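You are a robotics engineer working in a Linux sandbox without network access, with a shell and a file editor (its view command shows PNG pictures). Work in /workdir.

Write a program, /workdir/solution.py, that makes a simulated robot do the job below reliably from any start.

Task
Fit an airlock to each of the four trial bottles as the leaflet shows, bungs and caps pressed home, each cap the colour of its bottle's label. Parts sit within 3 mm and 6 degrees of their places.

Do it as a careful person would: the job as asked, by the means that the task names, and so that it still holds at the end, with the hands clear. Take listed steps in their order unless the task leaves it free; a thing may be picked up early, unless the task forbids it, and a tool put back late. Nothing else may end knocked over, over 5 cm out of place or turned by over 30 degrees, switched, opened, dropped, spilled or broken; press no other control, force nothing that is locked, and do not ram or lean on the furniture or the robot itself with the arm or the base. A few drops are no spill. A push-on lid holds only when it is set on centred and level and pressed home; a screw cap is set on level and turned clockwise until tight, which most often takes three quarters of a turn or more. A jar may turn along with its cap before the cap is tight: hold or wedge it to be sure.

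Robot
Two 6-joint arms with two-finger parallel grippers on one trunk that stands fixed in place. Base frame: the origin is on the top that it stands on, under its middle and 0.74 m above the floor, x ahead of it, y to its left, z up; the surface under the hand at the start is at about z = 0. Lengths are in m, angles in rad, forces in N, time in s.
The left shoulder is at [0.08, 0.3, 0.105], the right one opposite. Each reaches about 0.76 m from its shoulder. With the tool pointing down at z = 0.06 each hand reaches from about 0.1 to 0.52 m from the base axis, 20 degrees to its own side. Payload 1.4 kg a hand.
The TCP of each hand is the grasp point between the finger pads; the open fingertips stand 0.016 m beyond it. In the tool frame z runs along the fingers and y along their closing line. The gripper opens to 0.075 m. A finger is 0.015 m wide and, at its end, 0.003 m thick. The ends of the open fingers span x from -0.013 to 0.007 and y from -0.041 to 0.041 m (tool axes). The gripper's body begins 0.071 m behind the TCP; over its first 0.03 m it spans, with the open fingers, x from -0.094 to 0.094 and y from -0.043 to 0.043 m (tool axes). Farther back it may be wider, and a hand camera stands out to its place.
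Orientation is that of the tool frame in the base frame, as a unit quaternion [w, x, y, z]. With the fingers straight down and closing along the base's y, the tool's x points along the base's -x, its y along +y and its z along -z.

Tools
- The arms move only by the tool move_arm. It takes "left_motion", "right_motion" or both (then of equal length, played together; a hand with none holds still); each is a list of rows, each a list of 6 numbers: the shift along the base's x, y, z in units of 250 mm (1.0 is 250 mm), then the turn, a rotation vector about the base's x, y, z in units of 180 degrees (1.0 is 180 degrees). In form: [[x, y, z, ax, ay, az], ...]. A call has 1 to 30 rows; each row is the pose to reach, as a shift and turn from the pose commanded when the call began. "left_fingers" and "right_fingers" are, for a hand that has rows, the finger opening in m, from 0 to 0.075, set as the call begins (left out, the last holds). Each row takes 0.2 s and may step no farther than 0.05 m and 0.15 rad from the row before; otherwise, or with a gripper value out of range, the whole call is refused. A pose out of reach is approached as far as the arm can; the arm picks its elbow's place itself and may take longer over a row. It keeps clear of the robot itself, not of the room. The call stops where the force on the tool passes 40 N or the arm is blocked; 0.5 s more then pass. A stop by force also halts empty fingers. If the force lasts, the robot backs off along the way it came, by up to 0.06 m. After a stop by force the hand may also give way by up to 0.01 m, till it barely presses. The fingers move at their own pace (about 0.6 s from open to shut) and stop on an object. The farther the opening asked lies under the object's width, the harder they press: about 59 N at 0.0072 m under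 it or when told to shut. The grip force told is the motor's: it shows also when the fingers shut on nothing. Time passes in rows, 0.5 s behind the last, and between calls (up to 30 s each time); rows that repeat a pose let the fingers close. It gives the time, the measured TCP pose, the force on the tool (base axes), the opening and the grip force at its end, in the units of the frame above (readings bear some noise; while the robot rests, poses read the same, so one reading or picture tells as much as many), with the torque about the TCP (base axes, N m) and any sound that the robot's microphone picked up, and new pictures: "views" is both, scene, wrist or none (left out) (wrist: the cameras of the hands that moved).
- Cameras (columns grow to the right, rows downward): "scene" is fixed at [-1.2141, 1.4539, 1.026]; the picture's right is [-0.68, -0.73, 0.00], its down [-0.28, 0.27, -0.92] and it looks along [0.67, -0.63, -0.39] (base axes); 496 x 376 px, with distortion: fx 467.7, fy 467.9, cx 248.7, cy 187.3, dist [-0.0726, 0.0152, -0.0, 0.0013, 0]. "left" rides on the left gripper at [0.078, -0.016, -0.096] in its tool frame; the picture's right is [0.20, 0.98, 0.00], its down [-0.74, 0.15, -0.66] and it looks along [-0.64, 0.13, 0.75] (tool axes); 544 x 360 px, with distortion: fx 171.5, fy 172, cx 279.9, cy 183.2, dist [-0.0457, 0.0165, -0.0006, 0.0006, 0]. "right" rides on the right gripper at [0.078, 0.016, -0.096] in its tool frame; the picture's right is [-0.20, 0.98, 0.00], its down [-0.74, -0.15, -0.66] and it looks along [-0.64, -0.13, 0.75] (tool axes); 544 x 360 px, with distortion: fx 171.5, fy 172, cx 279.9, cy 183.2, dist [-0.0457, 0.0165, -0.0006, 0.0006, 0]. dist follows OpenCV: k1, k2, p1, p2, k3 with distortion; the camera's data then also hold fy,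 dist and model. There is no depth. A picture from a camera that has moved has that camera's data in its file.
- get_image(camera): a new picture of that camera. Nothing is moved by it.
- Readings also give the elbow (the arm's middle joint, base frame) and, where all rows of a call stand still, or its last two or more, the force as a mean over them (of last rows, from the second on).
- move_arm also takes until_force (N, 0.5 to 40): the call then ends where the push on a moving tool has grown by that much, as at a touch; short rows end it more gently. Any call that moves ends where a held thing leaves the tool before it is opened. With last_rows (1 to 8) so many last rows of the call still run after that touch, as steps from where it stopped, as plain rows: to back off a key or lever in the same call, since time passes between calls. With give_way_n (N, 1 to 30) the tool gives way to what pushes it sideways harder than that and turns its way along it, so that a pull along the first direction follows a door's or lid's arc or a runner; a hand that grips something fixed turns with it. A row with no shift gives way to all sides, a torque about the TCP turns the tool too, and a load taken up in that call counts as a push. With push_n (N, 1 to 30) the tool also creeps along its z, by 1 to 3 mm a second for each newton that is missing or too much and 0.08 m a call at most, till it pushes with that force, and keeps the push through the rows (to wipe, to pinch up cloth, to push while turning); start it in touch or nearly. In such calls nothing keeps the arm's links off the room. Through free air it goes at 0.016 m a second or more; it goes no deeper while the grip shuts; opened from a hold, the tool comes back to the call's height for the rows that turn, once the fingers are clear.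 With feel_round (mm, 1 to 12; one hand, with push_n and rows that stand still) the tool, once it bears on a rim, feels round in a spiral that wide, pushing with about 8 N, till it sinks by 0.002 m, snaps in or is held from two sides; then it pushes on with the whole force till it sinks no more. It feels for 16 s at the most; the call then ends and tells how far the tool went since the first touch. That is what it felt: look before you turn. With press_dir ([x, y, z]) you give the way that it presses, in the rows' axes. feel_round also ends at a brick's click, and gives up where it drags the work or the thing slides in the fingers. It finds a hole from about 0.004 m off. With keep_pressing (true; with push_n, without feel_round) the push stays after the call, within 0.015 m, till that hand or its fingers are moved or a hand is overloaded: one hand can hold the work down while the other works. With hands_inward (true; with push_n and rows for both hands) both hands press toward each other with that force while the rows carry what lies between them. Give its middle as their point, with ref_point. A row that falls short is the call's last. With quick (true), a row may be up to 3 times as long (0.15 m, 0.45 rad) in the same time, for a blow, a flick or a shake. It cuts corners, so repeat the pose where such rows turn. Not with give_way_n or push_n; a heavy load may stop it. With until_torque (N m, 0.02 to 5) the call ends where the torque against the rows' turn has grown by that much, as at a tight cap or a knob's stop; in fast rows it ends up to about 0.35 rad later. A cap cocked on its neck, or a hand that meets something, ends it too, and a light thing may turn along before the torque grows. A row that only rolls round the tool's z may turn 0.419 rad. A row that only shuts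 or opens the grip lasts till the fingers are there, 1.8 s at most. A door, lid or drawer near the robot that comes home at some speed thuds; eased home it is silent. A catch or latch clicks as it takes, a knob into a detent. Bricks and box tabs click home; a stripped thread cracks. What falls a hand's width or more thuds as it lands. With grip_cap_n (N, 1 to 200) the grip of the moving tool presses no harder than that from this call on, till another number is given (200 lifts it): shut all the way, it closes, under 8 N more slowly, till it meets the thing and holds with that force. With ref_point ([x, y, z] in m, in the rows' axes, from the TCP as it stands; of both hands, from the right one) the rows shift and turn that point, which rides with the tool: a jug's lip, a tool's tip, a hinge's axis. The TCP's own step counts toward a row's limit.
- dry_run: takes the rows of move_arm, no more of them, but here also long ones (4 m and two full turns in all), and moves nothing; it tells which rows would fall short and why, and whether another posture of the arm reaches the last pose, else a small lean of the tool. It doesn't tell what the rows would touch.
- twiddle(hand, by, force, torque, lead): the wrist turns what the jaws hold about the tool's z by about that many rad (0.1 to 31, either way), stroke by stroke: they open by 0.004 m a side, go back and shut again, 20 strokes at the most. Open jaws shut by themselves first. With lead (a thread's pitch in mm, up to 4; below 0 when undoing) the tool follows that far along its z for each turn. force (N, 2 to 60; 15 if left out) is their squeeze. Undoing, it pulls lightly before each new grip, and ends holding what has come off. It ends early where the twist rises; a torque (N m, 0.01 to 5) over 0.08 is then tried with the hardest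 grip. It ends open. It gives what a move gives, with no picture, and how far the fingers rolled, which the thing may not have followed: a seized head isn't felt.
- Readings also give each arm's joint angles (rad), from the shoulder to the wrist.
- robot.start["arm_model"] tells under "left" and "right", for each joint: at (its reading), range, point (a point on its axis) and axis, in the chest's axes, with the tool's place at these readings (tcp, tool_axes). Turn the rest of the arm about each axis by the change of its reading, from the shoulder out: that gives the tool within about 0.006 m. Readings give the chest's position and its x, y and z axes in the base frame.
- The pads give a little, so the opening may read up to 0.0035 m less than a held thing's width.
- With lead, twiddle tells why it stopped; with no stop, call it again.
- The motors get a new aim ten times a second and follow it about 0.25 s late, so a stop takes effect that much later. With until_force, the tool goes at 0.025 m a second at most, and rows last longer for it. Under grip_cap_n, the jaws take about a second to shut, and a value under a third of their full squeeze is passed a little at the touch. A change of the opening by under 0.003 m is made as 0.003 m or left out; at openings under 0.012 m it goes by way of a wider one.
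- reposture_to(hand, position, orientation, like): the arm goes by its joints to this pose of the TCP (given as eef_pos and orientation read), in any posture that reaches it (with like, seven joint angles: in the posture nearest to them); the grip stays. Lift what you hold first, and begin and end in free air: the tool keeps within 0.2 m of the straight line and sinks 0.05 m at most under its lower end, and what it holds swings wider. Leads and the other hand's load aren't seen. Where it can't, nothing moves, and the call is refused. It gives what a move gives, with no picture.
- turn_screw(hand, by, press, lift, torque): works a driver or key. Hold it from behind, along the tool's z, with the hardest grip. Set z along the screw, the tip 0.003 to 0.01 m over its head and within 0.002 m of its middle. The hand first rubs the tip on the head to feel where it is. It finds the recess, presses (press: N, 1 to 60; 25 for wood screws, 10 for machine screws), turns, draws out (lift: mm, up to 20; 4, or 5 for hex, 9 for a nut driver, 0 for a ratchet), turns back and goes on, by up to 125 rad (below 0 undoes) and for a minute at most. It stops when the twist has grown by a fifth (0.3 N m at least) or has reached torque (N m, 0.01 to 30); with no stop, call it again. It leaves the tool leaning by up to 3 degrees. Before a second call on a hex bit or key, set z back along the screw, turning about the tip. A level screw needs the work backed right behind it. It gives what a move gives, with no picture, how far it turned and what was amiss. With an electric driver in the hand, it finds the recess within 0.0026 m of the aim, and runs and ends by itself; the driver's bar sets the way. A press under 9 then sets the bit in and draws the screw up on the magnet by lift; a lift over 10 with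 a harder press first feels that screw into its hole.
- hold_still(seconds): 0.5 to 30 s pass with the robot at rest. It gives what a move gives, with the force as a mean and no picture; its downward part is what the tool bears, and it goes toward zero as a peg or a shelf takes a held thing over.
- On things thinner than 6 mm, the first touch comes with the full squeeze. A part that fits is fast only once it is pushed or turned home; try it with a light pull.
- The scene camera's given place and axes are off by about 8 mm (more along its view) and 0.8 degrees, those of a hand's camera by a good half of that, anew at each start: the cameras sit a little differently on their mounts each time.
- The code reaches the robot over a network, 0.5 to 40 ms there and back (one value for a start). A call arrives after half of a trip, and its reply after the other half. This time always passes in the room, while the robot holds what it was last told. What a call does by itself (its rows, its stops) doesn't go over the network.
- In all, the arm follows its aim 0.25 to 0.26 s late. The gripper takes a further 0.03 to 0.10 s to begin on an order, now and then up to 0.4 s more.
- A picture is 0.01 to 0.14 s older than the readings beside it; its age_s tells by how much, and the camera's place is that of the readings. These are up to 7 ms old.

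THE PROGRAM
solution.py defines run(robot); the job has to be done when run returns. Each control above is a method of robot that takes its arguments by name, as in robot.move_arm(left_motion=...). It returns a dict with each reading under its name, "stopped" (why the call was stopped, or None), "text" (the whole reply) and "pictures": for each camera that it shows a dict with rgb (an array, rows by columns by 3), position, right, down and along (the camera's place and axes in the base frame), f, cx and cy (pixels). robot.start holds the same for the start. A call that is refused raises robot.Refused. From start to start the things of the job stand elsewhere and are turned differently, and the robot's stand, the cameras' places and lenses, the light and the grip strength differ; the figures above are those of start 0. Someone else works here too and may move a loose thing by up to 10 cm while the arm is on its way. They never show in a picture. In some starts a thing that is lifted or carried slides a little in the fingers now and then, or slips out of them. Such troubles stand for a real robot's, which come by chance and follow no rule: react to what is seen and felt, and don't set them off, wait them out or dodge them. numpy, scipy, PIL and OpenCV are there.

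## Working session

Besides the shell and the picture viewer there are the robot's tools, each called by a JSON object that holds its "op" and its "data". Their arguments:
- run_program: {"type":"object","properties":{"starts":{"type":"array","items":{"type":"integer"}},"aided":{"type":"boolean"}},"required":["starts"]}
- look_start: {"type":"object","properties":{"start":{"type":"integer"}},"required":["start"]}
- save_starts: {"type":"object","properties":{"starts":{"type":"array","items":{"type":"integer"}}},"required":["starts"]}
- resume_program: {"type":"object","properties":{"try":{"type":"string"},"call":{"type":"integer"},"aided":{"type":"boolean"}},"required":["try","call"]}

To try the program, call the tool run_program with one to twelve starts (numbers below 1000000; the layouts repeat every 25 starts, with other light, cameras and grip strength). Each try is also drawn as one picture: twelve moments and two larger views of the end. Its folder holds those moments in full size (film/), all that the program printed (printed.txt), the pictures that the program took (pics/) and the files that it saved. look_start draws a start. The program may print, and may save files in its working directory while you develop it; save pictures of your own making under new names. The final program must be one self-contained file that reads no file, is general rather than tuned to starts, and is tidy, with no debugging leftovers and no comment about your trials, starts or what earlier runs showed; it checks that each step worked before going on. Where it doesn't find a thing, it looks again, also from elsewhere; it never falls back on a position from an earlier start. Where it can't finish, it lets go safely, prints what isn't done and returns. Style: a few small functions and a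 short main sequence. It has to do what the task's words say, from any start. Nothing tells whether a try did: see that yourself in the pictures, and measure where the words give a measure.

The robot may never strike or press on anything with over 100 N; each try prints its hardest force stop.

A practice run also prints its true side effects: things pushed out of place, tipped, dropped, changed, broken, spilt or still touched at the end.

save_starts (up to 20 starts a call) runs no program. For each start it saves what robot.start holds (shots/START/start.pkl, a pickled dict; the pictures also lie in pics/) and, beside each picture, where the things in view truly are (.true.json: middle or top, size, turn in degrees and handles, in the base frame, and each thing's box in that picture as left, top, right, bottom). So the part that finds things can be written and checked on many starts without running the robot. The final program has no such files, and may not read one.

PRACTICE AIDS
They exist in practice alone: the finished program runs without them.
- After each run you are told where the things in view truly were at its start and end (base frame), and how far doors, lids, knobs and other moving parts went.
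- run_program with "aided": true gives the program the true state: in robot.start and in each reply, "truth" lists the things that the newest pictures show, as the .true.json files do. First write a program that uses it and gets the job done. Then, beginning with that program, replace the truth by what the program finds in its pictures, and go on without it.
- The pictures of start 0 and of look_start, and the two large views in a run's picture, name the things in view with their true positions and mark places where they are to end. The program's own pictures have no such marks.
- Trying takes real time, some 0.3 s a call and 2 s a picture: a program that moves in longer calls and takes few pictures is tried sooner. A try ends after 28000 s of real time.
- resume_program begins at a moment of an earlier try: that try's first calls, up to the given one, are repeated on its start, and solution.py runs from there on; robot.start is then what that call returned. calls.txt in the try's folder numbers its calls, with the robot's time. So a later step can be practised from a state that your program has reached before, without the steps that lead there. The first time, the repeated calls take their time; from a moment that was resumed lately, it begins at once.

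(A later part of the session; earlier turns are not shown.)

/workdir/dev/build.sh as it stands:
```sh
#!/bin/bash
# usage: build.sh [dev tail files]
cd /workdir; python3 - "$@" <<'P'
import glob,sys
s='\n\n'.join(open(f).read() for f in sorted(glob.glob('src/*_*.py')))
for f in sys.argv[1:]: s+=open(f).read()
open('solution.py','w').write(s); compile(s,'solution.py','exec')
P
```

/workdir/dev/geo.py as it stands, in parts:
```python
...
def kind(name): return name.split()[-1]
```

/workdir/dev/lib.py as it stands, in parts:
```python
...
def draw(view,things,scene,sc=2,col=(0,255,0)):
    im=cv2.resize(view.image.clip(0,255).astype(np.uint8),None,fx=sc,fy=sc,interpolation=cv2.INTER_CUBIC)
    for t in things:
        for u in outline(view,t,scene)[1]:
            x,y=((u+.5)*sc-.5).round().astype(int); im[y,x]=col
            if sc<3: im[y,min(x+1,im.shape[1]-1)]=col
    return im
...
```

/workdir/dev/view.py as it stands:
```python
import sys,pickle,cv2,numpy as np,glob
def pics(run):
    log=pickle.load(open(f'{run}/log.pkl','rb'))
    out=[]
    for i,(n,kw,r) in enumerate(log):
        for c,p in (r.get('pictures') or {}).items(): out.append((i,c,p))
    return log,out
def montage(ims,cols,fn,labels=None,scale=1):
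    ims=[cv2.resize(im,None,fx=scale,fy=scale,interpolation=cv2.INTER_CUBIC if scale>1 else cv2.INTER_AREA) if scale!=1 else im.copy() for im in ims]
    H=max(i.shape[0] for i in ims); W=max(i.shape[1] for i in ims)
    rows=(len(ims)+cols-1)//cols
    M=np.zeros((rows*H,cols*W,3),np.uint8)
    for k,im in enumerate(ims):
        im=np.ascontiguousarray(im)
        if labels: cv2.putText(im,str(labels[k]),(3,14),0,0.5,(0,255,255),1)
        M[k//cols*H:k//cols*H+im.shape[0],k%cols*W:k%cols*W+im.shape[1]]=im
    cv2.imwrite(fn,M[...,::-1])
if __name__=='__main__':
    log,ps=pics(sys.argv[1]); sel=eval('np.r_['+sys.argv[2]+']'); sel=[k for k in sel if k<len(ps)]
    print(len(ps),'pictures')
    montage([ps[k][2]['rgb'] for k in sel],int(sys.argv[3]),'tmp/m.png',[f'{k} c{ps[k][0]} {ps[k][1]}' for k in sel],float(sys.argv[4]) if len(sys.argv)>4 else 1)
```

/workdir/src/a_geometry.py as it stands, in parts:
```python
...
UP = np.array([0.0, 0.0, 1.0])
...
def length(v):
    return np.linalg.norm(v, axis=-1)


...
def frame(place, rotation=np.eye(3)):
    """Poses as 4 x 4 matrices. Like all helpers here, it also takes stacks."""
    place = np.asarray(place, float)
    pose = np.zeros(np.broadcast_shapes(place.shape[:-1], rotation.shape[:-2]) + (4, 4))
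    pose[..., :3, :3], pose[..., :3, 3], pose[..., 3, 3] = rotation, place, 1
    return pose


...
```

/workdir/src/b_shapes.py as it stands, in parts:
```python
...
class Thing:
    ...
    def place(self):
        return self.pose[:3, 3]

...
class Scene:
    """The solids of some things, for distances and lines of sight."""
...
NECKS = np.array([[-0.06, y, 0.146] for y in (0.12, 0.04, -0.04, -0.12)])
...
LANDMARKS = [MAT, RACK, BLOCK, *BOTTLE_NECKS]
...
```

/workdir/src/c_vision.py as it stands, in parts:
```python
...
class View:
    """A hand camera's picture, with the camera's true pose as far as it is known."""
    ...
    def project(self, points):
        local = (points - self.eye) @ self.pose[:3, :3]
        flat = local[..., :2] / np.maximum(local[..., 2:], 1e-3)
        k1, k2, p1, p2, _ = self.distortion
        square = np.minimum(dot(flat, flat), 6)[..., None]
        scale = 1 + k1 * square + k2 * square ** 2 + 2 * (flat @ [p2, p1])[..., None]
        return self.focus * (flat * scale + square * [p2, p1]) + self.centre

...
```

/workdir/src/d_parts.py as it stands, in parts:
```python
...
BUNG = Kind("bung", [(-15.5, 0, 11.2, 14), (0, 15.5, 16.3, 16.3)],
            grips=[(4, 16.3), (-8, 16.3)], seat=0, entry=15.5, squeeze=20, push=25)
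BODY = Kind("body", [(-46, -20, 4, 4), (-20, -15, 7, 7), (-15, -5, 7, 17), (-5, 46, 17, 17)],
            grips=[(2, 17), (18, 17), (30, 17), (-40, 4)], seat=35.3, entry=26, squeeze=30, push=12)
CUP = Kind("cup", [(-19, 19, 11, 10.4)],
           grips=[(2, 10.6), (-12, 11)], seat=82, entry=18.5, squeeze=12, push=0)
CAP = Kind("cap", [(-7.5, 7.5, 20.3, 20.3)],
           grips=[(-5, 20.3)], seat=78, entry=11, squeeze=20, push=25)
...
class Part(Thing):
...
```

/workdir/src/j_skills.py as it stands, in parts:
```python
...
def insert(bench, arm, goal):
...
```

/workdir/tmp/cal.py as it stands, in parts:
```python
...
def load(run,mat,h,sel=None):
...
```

{"op": "run_program", "data": {"starts": [100], "aided": true}}

```text
start 100: the program ran to its end; ended at 1033 s after 611 calls; force stops 0; side effects: air cup1 is still touched; picture: runs/019_start100/film.png
truly, at the start (base frame, m): airlock body middle [0.222, 0.349, 0.026], turned 114.0 degrees; inner cup middle [0.2, -0.14, 0.028], turned -4.0 degrees; airlock body middle [0.388, 0.338, 0.026], turned 116.0 degrees; inner cup middle [0.216, -0.195, 0.028], turned 38.0 degrees; airlock body middle [0.491, 0.381, 0.026], turned -9.0 degrees; inner cup middle [0.372, -0.251, 0.028], turned -95.0 degrees; airlock body middle [0.525, 0.288, 0.046], turned -82.0 degrees; inner cup middle [0.273, -0.201, 0.028], turned 163.0 degrees; bored bung middle [0.17, 0.3, 0.016], turned -94.0 degrees; red airlock cap middle [0.484, -0.393, 0.013], turned -30.0 degrees; bored bung middle [0.261, 0.232, 0.025], turned 80.0 degrees; yellow airlock cap middle [0.277, -0.386, 0.015], turned 110.0 degrees; bored bung middle [0.325, 0.375, 0.025], turned 72.0 degrees; green airlock cap middle [0.278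, -0.292, 0.017], turned -125.0 degrees; bored bung middle [0.349, 0.279, 0.025], turned 17.0 degrees; blue airlock cap middle [0.369, -0.335, 0.017], turned -32.0 degrees
truly, at the end (base frame, m): airlock body middle [0.295, 0.04, 0.181], turned 66.0 degrees; inner cup middle [0.153, -0.138, 0.019], turned 118.0 degrees; airlock body middle [0.295, 0.12, 0.181], turned 21.0 degrees; inner cup middle [0.295, -0.123, 0.269], turned 119.0 degrees; airlock body middle [0.295, -0.04, 0.181], turned 114.0 degrees; inner cup middle [0.404, -0.233, 0.019], turned 174.0 degrees; airlock body middle [0.295, -0.12, 0.181], turned -120.0 degrees; inner cup middle [0.273, -0.201, 0.028], turned 163.0 degrees; bored bung middle [0.295, 0.12, 0.146], turned -122.0 degrees; red airlock cap middle [0.484, -0.394, 0.013], turned -30.0 degrees; bored bung middle [0.295, -0.04, 0.146], turned 72.0 degrees; yellow airlock cap middle [0.277, -0.387, 0.014], turned 110.0 degrees; bored bung middle [0.295, -0.12, 0.146], turned -45.0 degrees; green airlock cap middle [0.278, -0.292, 0.017], turned -124.0 degrees; bored bung middle [0.295, 0.04, 0.146], turned -60.0 degrees; blue airlock cap middle [0.369, -0.335, 0.017], turned -32.0 degrees
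the bung does not go home
the body does not go home
the cup lies badly in the fingers
the cup lies badly in the fingers
c610 t1033 [0])
    ~~~~~~~~~~^^^^^^^^^^^^^^^^^^^^^^^^^^^^^^^^^^^^^^^^^^^^^^^^^^^^^^^^^^^^^^^^^^^^^^^^^^^^^^^^^^^^^^^^^^^^^^^^^^^^^^^^^^^^^^^^
  File "solution.py", line 769, in settle
    self.move(shifted(aim, np.array([[0.005], [0.005], [0.0025], [0], [0]]) * UP))
    ~~~~~~~~~^^^^^^^^^^^^^^^^^^^^^^^^^^^^^^^^^^^^^^^^^^^^^^^^^^^^^^^^^^^^^^^^^^^^^
  File "solution.py", line 746, in move
    stopped = self.send(aims, **options)
  File "solution.py", line 722, in send
    reply = self.robot.move_arm(**{self.side + "_motion": rows.tolist()}, **options)
  File "solution.py", line 1322, in call
    r=getattr(s.robot,name)(**kw); s.log.append((name,kw,r))
           ~~~~~~~~~~~~^^
Refused: row 1 steps farther than a row can; nothing moved

calls 610 time 1033 cpu 46 fitted 8
```

```bash
cd /workdir; cut -c1-210 runs/019_start100/trace.txt | head -230
```

```text
c55 t92   end 1.49 [ -82.5 -200.8   28. ] [-0. -0.  1.]
c55 t92   end 1.35 [  16.9 -250.6   28. ] [-0. -0.  1.]
c55 t92   end 1.16 [-156.3 -138.9   28. ] [-0. -0.  1.]
c55 t92   end 1.32 [-140.2 -194.6   28. ] [-0. -0.  1.]
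c55 t92   missing 22 []
c55 t92   missing 22 []
c55 t92 labels ['red', 'yellow', 'green', 'blue']
c55 t92 plan left bung [-30.  374.1  24.5] tilt 0 pitch 35 merit 0.96 goal
c58 t106   close True 0.84 err [-1.7 -0.8 -0.5] tilt 0.0/0 true [-30. 375.  25.]
c62 t115   grab w 29.8 g 17
c65 t123   view right 0.76 [-136.3  -97.7   89. ] dq 1.8
c68 t128   hand 2 4.3 [-3.7  0.6  1.7 -0.4 -0.6  0.3] err [ 0.2 -0.4 -0.4] tilt 0.9/1 true [ -58. -124.  180.]
c68 t128   view right 0.92 [-135.2  -91.4   90.2] dq 0.0
c70 t128   hand 2 1.0 [ 0.3  0.5 -0.3 -0.4  1.2  0.3] err [ 0.7 -0.1 -0.6] tilt 1.4/1 true [ -58. -124.  180.]
c74 t134   slide True [ 1.2 -0.1  0.8] F [ 0.4 -1.2  1.1]
c78 t141   press True snap 8:144/7 12:143/11 16:141/17 0:145/-1
c80 t143 FIT bung True
c80 t143 plan left bung [-94.5 232.   24.5] tilt 0 pitch 30 merit 0.98 goal
c84 t150   close True 0.79 err [-0.2  3.  -0.5] tilt 0.0/0 true [-94. 232.  25.]
c90 t161   grab w 29.8 g 16
c93 t169   view right 0.66 [-200.9  -73.6  124.1] dq 1.7
c96 t171   hand 2 2.6 [-2.5  0.2  0.9 -0.1  0.2  0.1] err [-0.1 -0.3 -0.4] tilt 0.4/0 true [-60. -40. 183.]
c103 t182   slide True [1.1 0.1 0.3] F [ 1.4 -1.1  2.6]
c107 t189   press True snap 8:145/10 12:144/13 16:142/16 0:145/-3
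c109 t191 FIT bung True
c109 t191 plan left bung [ -5.3 279.   24.5] tilt 0 pitch 30 merit 0.97 goal
c113 t198   close True 0.80 err [-2.5  0.7 -0.5] tilt 0.0/0 true [ -6. 279.  25.]
c116 t204   grab w 29.1 g 17
c119 t211   view right 0.57 [ -76.5 -174.6  169.2] dq 1.8
c122 t214   hand 2 5.3 [-5.1  0.2 -1.2  0.6 -0.3 -0.3] err [ 0.1 -0.7  2.5] tilt 0.8/0 true [-55.  40. 180.]
c124 t220   view right 0.72 [-167.4 -106.3   99.8] dq 1.7
c128 t224   hand 2 2.1 [ 2.2 -0.   0.8  0.2 -1.1 -0.1] err [1.1 1.6 0.4] tilt 1.2/0 true [-61.  39. 177.]
c134 t233   slide True [0.2 0.1 1.4] F [ 1.2 -1.2  1.5]
c138 t238   press True snap 8:146/8 12:145/13 16:143/17 0:146/-1
c140 t241 FIT bung True
c140 t241 plan left bung [-185.3  299.6   16.3] tilt 90 pitch -110 merit 0.15 DETOUR [-115.   270.    25.3]
c144 t252   close True 0.83 err [0.3 0.9 0.3] tilt 90.0/90 true [-185.  300.   16.]
c147 t259   grab w 28.8 g 16
c150 t263   hand 1 2.7 [-2.1  0.3  0.  -0.   4.2  0. ] err [ 0.6  2.  -1.2] tilt 86.1/90 true [-115.  271.   65.]
c153 t268 plan left bung [-115.   270.    25.3] tilt 90 pitch -45 merit 0.92 goal
c157 t275   close False 0.75 err [-1.9  1.7  1.1] tilt 89.9/74 true [-107.  269.   24.]
c157 t275 plan left bung [-108.9  270.7   25.1] tilt 90 pitch -55 merit 0.88 goal
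c161 t279   close False 0.72 err [-1.2 -1.2  1.1] tilt 89.7/74 true [-107.  269.   24.]
c161 t279 plan left bung [-108.2  267.8   25.1] tilt 90 pitch -45 merit 0.92 goal
c164 t282   close True 0.74 err [2.5 0.3 1.1] tilt 89.7/74 true [-107.  269.   24.]
c167 t288   grab w 30.7 g 16
c170 t297   view right 0.79 [-157.9  -12.5  119.3] dq 1.6
c173 t299   hand 2 4.3 [ 1.5 -0.3 -1.5 -0.1 13.1 -0.2] err [ 2.5  0.9 -0.4] tilt 12.7/15 true [-61. 119. 185.]
c175 t302   view right 0.85 [-149.2  -60.4  113.6] dq 0.9
c178 t304   hand 2 2.5 [ 0.9  0.  -2.3 -0.3  0.6 -0.2] err [ 1.1 -0.3  1.3] tilt 1.5/7 true [-63. 122. 180.]
c184 t314   slide False [-0.4 -1.2 15.8] F [0.4 2.5 5.8]
c186 t316   view right 0.92 [-152.   -56.4  112.6] dq 0.0
c188 t316   hand 2 1.3 [-0.7  0.2  1.1 -0.1 -0.7 -0.1] err [1.6 0.2 0.2] tilt 0.2/5 true [-61. 119. 179.]
c191 t321   slide True [1.7 0.2 1.7] F [0.3 1.2 2.7]
c199 t334   press False  8:146/12 12:145/16 16:143/20 20:140/23 24:139/27 28:138/32 32:138/35 0:148/3
c200 t336   view right 0.90 [-150.5  -58.4  117.2] dq 0.0
c202 t336   hand 2 0.7 [ 0.1  0.4 -0.5 -0.6  0.9 -0.4] err [-0.2  0.3  1.2] tilt 1.0/4 true [-61. 121. 175.]
c209 t347   slide True [-0.6  0.3  2.4] F [1.  1.  1.5]
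c217 t360   press False  8:146/8 12:146/17 16:144/18 20:140/23 24:139/26 28:139/30 32:138/34 0:148/1
c218 t362   view right 0.92 [-152.8  -56.3  111.8] dq 0.0
c220 t362   hand 2 0.5 [-0.   0.2 -0.2 -0.2 -1.  -0.1] err [0.2 0.1 1.3] tilt 0.5/3 true [-59. 119. 180.]
c225 t370   slide True [ 1.8 -0.   2.9] F [0.7 1.5 4.5]
c233 t384   press False  8:147/12 12:146/16 16:142/20 20:140/24 24:139/30 28:139/34 32:138/36 0:148/4
c235 t386   view right 0.91 [-151.   -56.5  114.7] dq 0.0
c237 t386   hand 2 0.3 [ 0.2  0.  -0.2 -0.4 -0.6 -0.2] err [0.7 1.  1.4] tilt 0.8/2 true [-61. 118. 177.]
c240 t391   slide True [ 0.9 -0.8  2.8] F [ 1.1 -1.1  1.8]
c248 t405   press False  8:147/10 12:146/14 16:144/17 20:141/21 24:140/26 28:139/29 32:139/33 0:149/-0
c249 t406   view right 0.91 [-151.2  -59.1  112.2] dq 0.0
c251 t406   hand 2 0.5 [-0.1  0.1  0.3  0.1  0.9  0. ] err [-0.1  0.5  1.2] tilt 1.1/1 true [-60. 121. 179.]
c257 t416   slide False [-0.  -0.3 15. ] F [0.1 3.1 5.4]
c258 t418 TROUBLE the bung does not go home
c262 t423   hand 1 0.5 [ 0.3  0.1 -0.3  0.   0.2 -0. ] err [ 0.2 -0.2  1. ] tilt 0.5/1 true [-191.  120.   57.]
c266 t429 plan left bung [-190.   120.    15.5] tilt 0 pitch 30 merit 0.98 goal
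c272 t443   close True 0.83 err [-2.8 -0.6 -0.5] tilt 0.0/0 true [-190.  119.   16.]
c275 t450   grab w 29.1 g 17
c278 t457   view right 0.55 [-179.4  -95.7   93.2] dq 3.4
c282 t464   hand 2 2.0 [-1.9  0.5 -0.9 -0.1  1.   0. ] err [1.2 1.3 0.9] tilt 1.2/0 true [-63. 118. 181.]
c288 t474   slide True [0.4 0.1 1.4] F [ 1.8 -0.1  3.3]
c292 t479   press True snap 8:146/8 12:145/12 16:144/17 0:146/1
c294 t482 FIT bung True
c294 t482 plan left body [171.9 288.   46. ] tilt 0 pitch 40 merit 0.95 goal
c298 t489   close True 0.63 err [ 4.5 -1.4 -0. ] tilt 0.0/0 true [170. 288.  46.]
c301 t495   grab w 33.0 g 28
c306 t510   view right 0.76 [-150.7  -84.6   97.1] dq 2.0
c309 t515   hand 2 4.8 [ 1.8  0.1 -4.4 -0.   0.1  0. ] err [-0.3 -0.4  0.9] tilt 0.4/0 true [ -57. -115.  225.]
c311 t519   view right 0.92 [-147.6  -86.    96.3] dq 0.0
c313 t519   hand 2 0.8 [-0.1  0.2 -0.1 -0.2 -0.8  0.1] err [-0.1 -0.1  1.4] tilt 1.0/0 true [ -60. -118.  225.]
c319 t529   slide False [ 1.3  0.3 22.6] F [ 1.4 -1.9  1.9]
c322 t534   view right 0.97 [-123.8  -76.1   86.3] dq 0.4
c325 t535   hand 2 1.6 [-0.4 -0.2 -1.   0.5  1.  -0.4] err [0.9 0.1 1.6] tilt 0.7/1 true [ -63. -120.  229.]
c331 t545   slide True [ 0.1 -0.1  2.1] F [ 0.  -0.8  2.4]
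c335 t552   press True  8:181/9 12:180/12 16:178/16 0:183/1
c337 t555 FIT body True
c337 t555 plan left body [136.4 381.5  26. ] tilt 90 pitch -60 merit 0.87 goal
c341 t566   close False 0.51 err [-0.1  1.7  1. ] tilt 90.0/89 true [132. 382.  25.]
c341 t566 plan left body [131.9 383.7  26. ] tilt 90 pitch -60 merit 0.87 goal
c344 t568   close True 0.52 err [-0.2  1.5  1. ] tilt 90.0/89 true [132. 382.  25.]
c349 t577   grab w 32.3 g 29
c354 t596   view right 0.41 [ -87.3 -220.2   91.6] dq 1.5
c357 t601   hand 2 4.6 [3.3 0.5 0.3 1.3 1.7 2.2] err [ 1.2 -1.2  0.9] tilt 2.2/1 true [-59. -38. 229.]
c358 t602   view right 0.77 [-10.7 -93.3 105.5] dq 1.2
c362 t606   hand 2 3.3 [-2.2 -1.2  0.7 -0.  -2.1 -0.2] err [-0.4 -0.2 -1.3] tilt 1.9/3 true [-60. -39. 222.]
c369 t618   slide True [0.  1.6 4.2] F [-0.6 -0.4  2.1]
c373 t626   press True  8:178/9 12:177/14 16:176/19 0:180/-1
c375 t630 FIT body True
c375 t630 plan left body [-133.9  349.    25.8] tilt 90 pitch 80 merit 0.79 goal
c381 t648   close True 0.68 err [-0.6  0.8 -0.2] tilt 90.0/90 true [-134.  351.   26.]
c385 t655   grab w 32.6 g 28
c388 t664   view right 0.60 [ -55.  -224.4  105.5] dq 1.5
c391 t669   hand 2 2.5 [-0.6  0.3  0.9 -0.1 -1.7  0.6] err [-1.6 -0.4  1. ] tilt 2.0/1 true [-59.  41. 227.]
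c395 t676   slide True [ 0.1 -0.3  1.6] F [-1.2  1.1  0.5]
c399 t684   press True  8:180/8 12:179/15 16:176/16 0:182/1
c401 t687 FIT body True
c401 t687 plan left body [ 33.5 338.5  25.8] tilt 90 pitch 90 merit 0.71 goal
c406 t698   close True 0.66 err [-0.5  1.3 -0.2] tilt 90.0/90 true [ 32. 340.  26.]
c409 t704   grab w 33.3 g 28
c412 t713   view right 0.60 [ -67.3 -161.6  180.8] dq 1.2
c415 t716   hand 2 4.7 [-4.7  0.5  0.1  0.  -0.2  0.3] err [-0.1 -0.9  2.3] tilt 0.4/0 true [-59. 120. 228.]
c416 t717   view right 0.86 [ -10.5 -151.2  135. ] dq 0.5
c419 t719   hand 2 1.7 [ 1.1  0.   1.1 -0.   0.5  1.3] err [ 0.2 -1.5  1.4] tilt 1.3/1 true [-60. 121. 223.]
c423 t725   slide False [ 0.3  0.4 22.7] F [0.  1.2 1.8]
c425 t728   view right 0.90 [ -12.5 -150.   138.6] dq 0.0
c427 t728   hand 2 2.4 [-0.7 -0.5  0.5  0.1 -2.1  1. ] err [ 0.6 -1.7  2.3] tilt 2.2/3 true [-61. 121. 221.]
c431 t734   slide False [ 1.1  1.3 23.9] F [-1.6  1.   1.6]
c433 t736   view right 0.98 [  -9.5 -126.9  116.3] dq 0.1
c436 t738   hand 2 1.5 [-0.2  0.2 -0.4  0.1 -1.1 -2. ] err [-0.1 -1.5  1.7] tilt 2.5/3 true [-60. 123. 223.]
c441 t746   slide False [ 1.   0.6 26.5] F [-1.5  0.8  3.6]
c445 t758   view right 0.65 [-179.6  -75.9  101.9] dq 2.8
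c449 t765   hand 2 2.6 [ 1.4  0.  -0.8 -0.   1.6  0.4] err [1.4 1.9 0.5] tilt 1.5/2 true [-63. 119. 228.]
c452 t770   slide False [-1.1 -0.1 25.6] F [-1.3  0.2  4.9]
c454 t772   view right 0.84 [-179.3  -76.7  110.8] dq 0.0
c456 t772   hand 2 1.5 [-0.5 -0.4 -0.1 -0.1  1.2  1.6] err [0.7 1.3 1.1] tilt 1.5/2 true [-62. 119. 222.]
c459 t777   slide False [ 1.4 -0.1 22.3] F [0.4 1.4 2.2]
c464 t791   view right 0.67 [  11.6 -114.3  112.1] dq 2.4
c467 t798   hand 2 2.2 [-0.4  0.2  1.7  0.  -0.6  0. ] err [ 0.4 -1.7  1.9] tilt 1.0/2 true [-58. 123. 228.]
c472 t806   slide False [ 0.6  1.2 24.7] F [-1.2  1.8  2.4]
c473 t807 TROUBLE the body does not go home
c478 t821   hand 1 2.1 [ 0.8  0.1  0.2  0.1 -2.2 -0.7] err [ 1.9  0.8 -2.3] tilt 87.4/89 true [-73. 283.  69.]
c482 t827 plan left body [-70. 285.  26.] tilt 90 pitch 80 merit 0.81 goal
c486 t832   close False 0.68 err [ 0.2  0.4 -0. ] tilt 90.0/90 true [-74. 277.  26.]
c486 t832 plan left body [-73.8 277.4  26. ] tilt 90 pitch 80 merit 0.81 goal
c489 t834   close True 0.69 err [ 0.5  0.9 -0. ] tilt 90.0/90 true [-74. 277.  26.]
c493 t842   grab w 33.3 g 27
c496 t850   view right 0.64 [-172.7 -121.6  114.9] dq 2.2
c499 t856   hand 2 2.7 [-1.2  0.8 -0.2 -0.2 -2.   1.1] err [ 0.2  1.8 -0. ] tilt 2.2/2 true [-57. 120. 228.]
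c504 t864   slide False [-0.1 -1.3 25.7] F [-0.5  0.1  3.7]
c506 t866   view right 0.79 [-170.3 -120.6  119.3] dq 0.0
c508 t866   hand 2 0.2 [ 0.1  0.   0.2 -0.   0.3 -0. ] err [1.1 2.3 0.1] tilt 0.1/1 true [-61. 117. 223.]
c514 t876   slide False [ 1.  -0.6 23.4] F [0.4 2.6 3.4]
c516 t878   view right 0.79 [-169.7 -120.2  116.9] dq 0.0
c518 t878   hand 2 1.4 [-0.1  0.  -0.5 -0.   1.2 -0. ] err [0.4 1.6 0.9] tilt 1.3/2 true [-61. 118. 225.]
c523 t886   slide False [-1.1 -0.4 25.7] F [0.2 1.9 3.4]
c525 t889   view right 0.79 [-169.8 -121.6  117.9] dq 0.0
c527 t889   hand 2 0.8 [ 0.1  0.1  1.2 -0.   0.5  0.2] err [0.8 1.5 0.3] tilt 0.7/2 true [-61. 118. 224.]
c531 t895   slide False [-0.  -0.6 25.5] F [-0.2  0.4  3.2]
c533 t898   view right 0.79 [-169.8 -120.5  116.2] dq 0.0
c535 t898   hand 2 0.8 [-0.1 -0.4 -0.3  0.1  0.3 -0.3] err [1.2 1.7 0.5] tilt 0.1/1 true [-62. 118. 226.]
c539 t904   slide True [ 1.3 -0.2  0.5] F [ 0.3  0.3 -0.3]
c543 t911   press True  8:179/9 12:178/14 16:175/16 0:181/-1
c545 t914 FIT body True
c545 t914 plan right cup [  16.9 -250.6   28. ] tilt 0 pitch 35 merit 0.96 goal
c549 t922   close True 0.78 err [ 3.8  0.1 -0. ] tilt 0.0/0 true [  17. -251.   28.]
c552 t928   grab w 20.8 g 14
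c555 t935   view left 0.69 [-37.9 195.4 100.2] dq 2.1
c559 t942   hand 2 7.9 [-4.9  0.9  5.9 -1.3 47.6  0.9] err [ 8.4  7.6 -3.8] tilt 47.5/0 true [ -62. -124.  268.]
c559 t942 TROUBLE the cup lies badly in the fingers
c564 t951   hand 1 5.2 [ 5.5 -0.9 -3.7  0.3 -8.1 -1.1] err [ 1.  -1.6 -5.1] tilt 81.8/42 true [  49. -218.   71.]
c567 t957 plan right cup [-156.3 -138.9   28. ] tilt 0 pitch 35 merit 0.96 goal
c571 t969   close True 0.84 err [-0.6  0.1  0. ] tilt 0.1/0 true [-155. -140.   28.]
c574 t975   grab w 21.1 g 7
c577 t982   view left 0.89 [  4.1 139.   88.6] dq 0.7
c580 t984   hand 2 6.9 [-0.6  0.8  0.8  0.8 23.9 -0.7] err [ 2.2  1.9 -1.2] tilt 23.7/1 true [ -62. -121.  266.]
c582 t988   view left 1.00 [  4.4 141.1  89.6] dq 0.0
c584 t988   hand 2 5.2 [-5.9  0.4  7.8 -0.6 37.   1.8] err [11.7  0.9  0. ] tilt 37.2/24 true [ -63. -124.  266.]
c584 t988 TROUBLE the cup lies badly in the fingers
c589 t997   hand 1 6.8 [ 2.7 -0.1 -2.6 -0.2 11.9  0.5] err [-2.4  4.4 -6.4] tilt 101.8/29 true [-201. -127.   61.]
c592 t1002 plan right cup [-140.2 -194.6   28. ] tilt 0 pitch 35 merit 0.96 goal
c596 t1011   close True 0.78 err [ 0.6  0.5 -0. ] tilt 0.0/0 true [-139. -195.   28.]
c599 t1017   grab w 20.8 g 14
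c602 t1024   view left 0.95 [  4.3 137.3  89.4] dq 0.0
c604 t1024   hand 2 4.6 [-1.5  0.6  0.6 -0.8 18.1  0.5] err [ 2.4  2.5 -1.1] tilt 18.0/0 true [ -63. -120.  267.]
c606 t1028   view left 0.79 [-141.4   73.2  106.9] dq 1.8
c610 t1033   hand 2 3.1 [  2.4  -1.3  -1.7   1.2 -16.3  -1.1] err [ 0.8 -0.1 -0.8] tilt 16.8/18 true [ -60. -123.  269.]
c610 t1033 [0])
    ~~~~~~~~~~^^^^^^^^^^^^^^^^^^^^^^^^^^^^^^^^^^^^^^^^^^^^^^^^^^^^^^^^^^^^^^^^^^^^^^^^^^^^^^^^^^^^^^^^^^^^^^^^^^^^^^^^^^^^^^^^
  File "solution.py", line 769, in settle
    self.move(shifted(aim, np.array([[0.005], [0.005], [0.0025], [0], [0]]) * UP))
    ~~~~~~~~~^^^^^^^^^^^^^^^^^^^^^^^^^^^^^^^^^^^^^^^^^^^^^^^^^^^^^^^^^^^^^^^^^^^^^
  File "solution.py", line 746, in move
    stopped = self.send(aims, **options)
  File "solution.py", line 722, in send
    reply = self.robot.move_arm(**{self.side + "_motion": rows.tolist()}, **options)
  File "solution.py", line 1322, in call
    r=getattr(s.robot,name)(**kw); s.log.append((name,kw,r))
           ~~~~~~~~~~~~^^
Refused: row 1 steps farther than a row can; nothing moved
```

View /workdir/runs/019_start100/film.png

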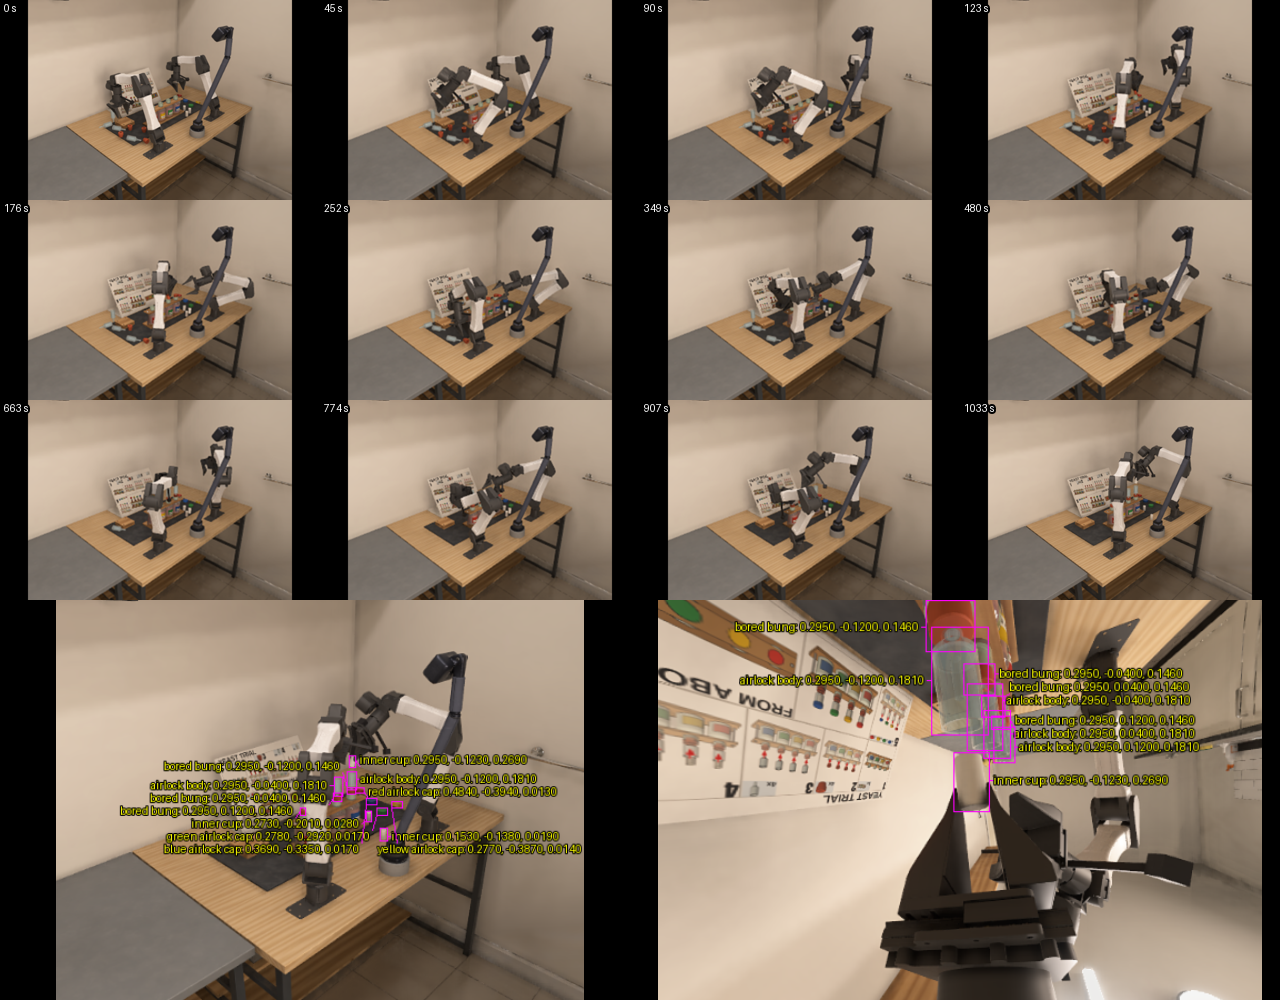

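```bash
cd /workdir
cat >> dev/lib.py <<'P'
KINDS={'bung':BUNG,'body':BODY,'cup':CUP,'cap':CAP}
def hand_cases(run):
    "in-hand looks of a traced run: dict with views (watcher first), true centre/tilt/yaw"
    log=pickle.load(open(f'{run}/log.pkl','rb')); H=pickle.load(open(f'{run}/hands.pkl','rb')); base=int(os.environ.get('BASE',0))
    for h in H:
        ims=[(i,kw['camera'],r) for i,(n,kw,r) in enumerate(log[:h['n']-base+1]) if n=='get_image'][-len(h['views']):]; V=[]
        for (i,cam,r),(pose,joints,tc) in zip(ims,h['views']):
            v=View(r['pictures'][cam],joints,pose); v.table_colour=tc; v.cam=cam; v.rgb=r['pictures'][cam]['rgb']; V.append(v)
        h['views']=V; p=(h['tool']@h['new'])[:3,3]; T=[t for t in h['truth'] if t['name'].endswith(h['kind'])]
        h['true']=min(T,key=lambda t:length(np.array(t['centre'])-h['origin']-p)) if T else None
    return H
def crop_at(view,things,place,half=70,sc=3,raw=False):
    im=draw(view,[] if raw else things,Scene(things),sc); x,y=(view.project(place[None])[0]*sc).astype(int); im=np.pad(im,[(300,300),(300,300),(0,0)]); x=np.clip(x,0,544*sc); y=np.clip(y,0,360*sc)
    return im[y+300-half*sc:y+300+half*sc,x+300-half*sc:x+300+half*sc]
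P
cat > tmp/hv.py <<'P'
import sys; sys.path.insert(0,'dev')
from lib import *
H={h['n']:h for h in hand_cases(sys.argv[1])}; ims=[]; lab=[]
for n in eval(sys.argv[2]):
    h=H[n]; part=Part(KINDS[h['kind']],h['tool']@h['new'],h['colour'])
    fitted=[Part(BUNG,frame(k),'bung') for k in NECKS] if h['kind']!='bung' else []
    for v in h['views']:
        ims.append(crop_at(v,[part]+fitted+LANDMARKS,part.place-part.kind.half_length*.6*UP,int(sys.argv[3]),2)); lab.append(f'{n} {v.cam}')
montage(ims,4,'tmp/m.png',lab)
P
python3 tmp/hv.py runs/019_start100 '419,449,508,559,580,610' 85
```

```text
(no output)
```

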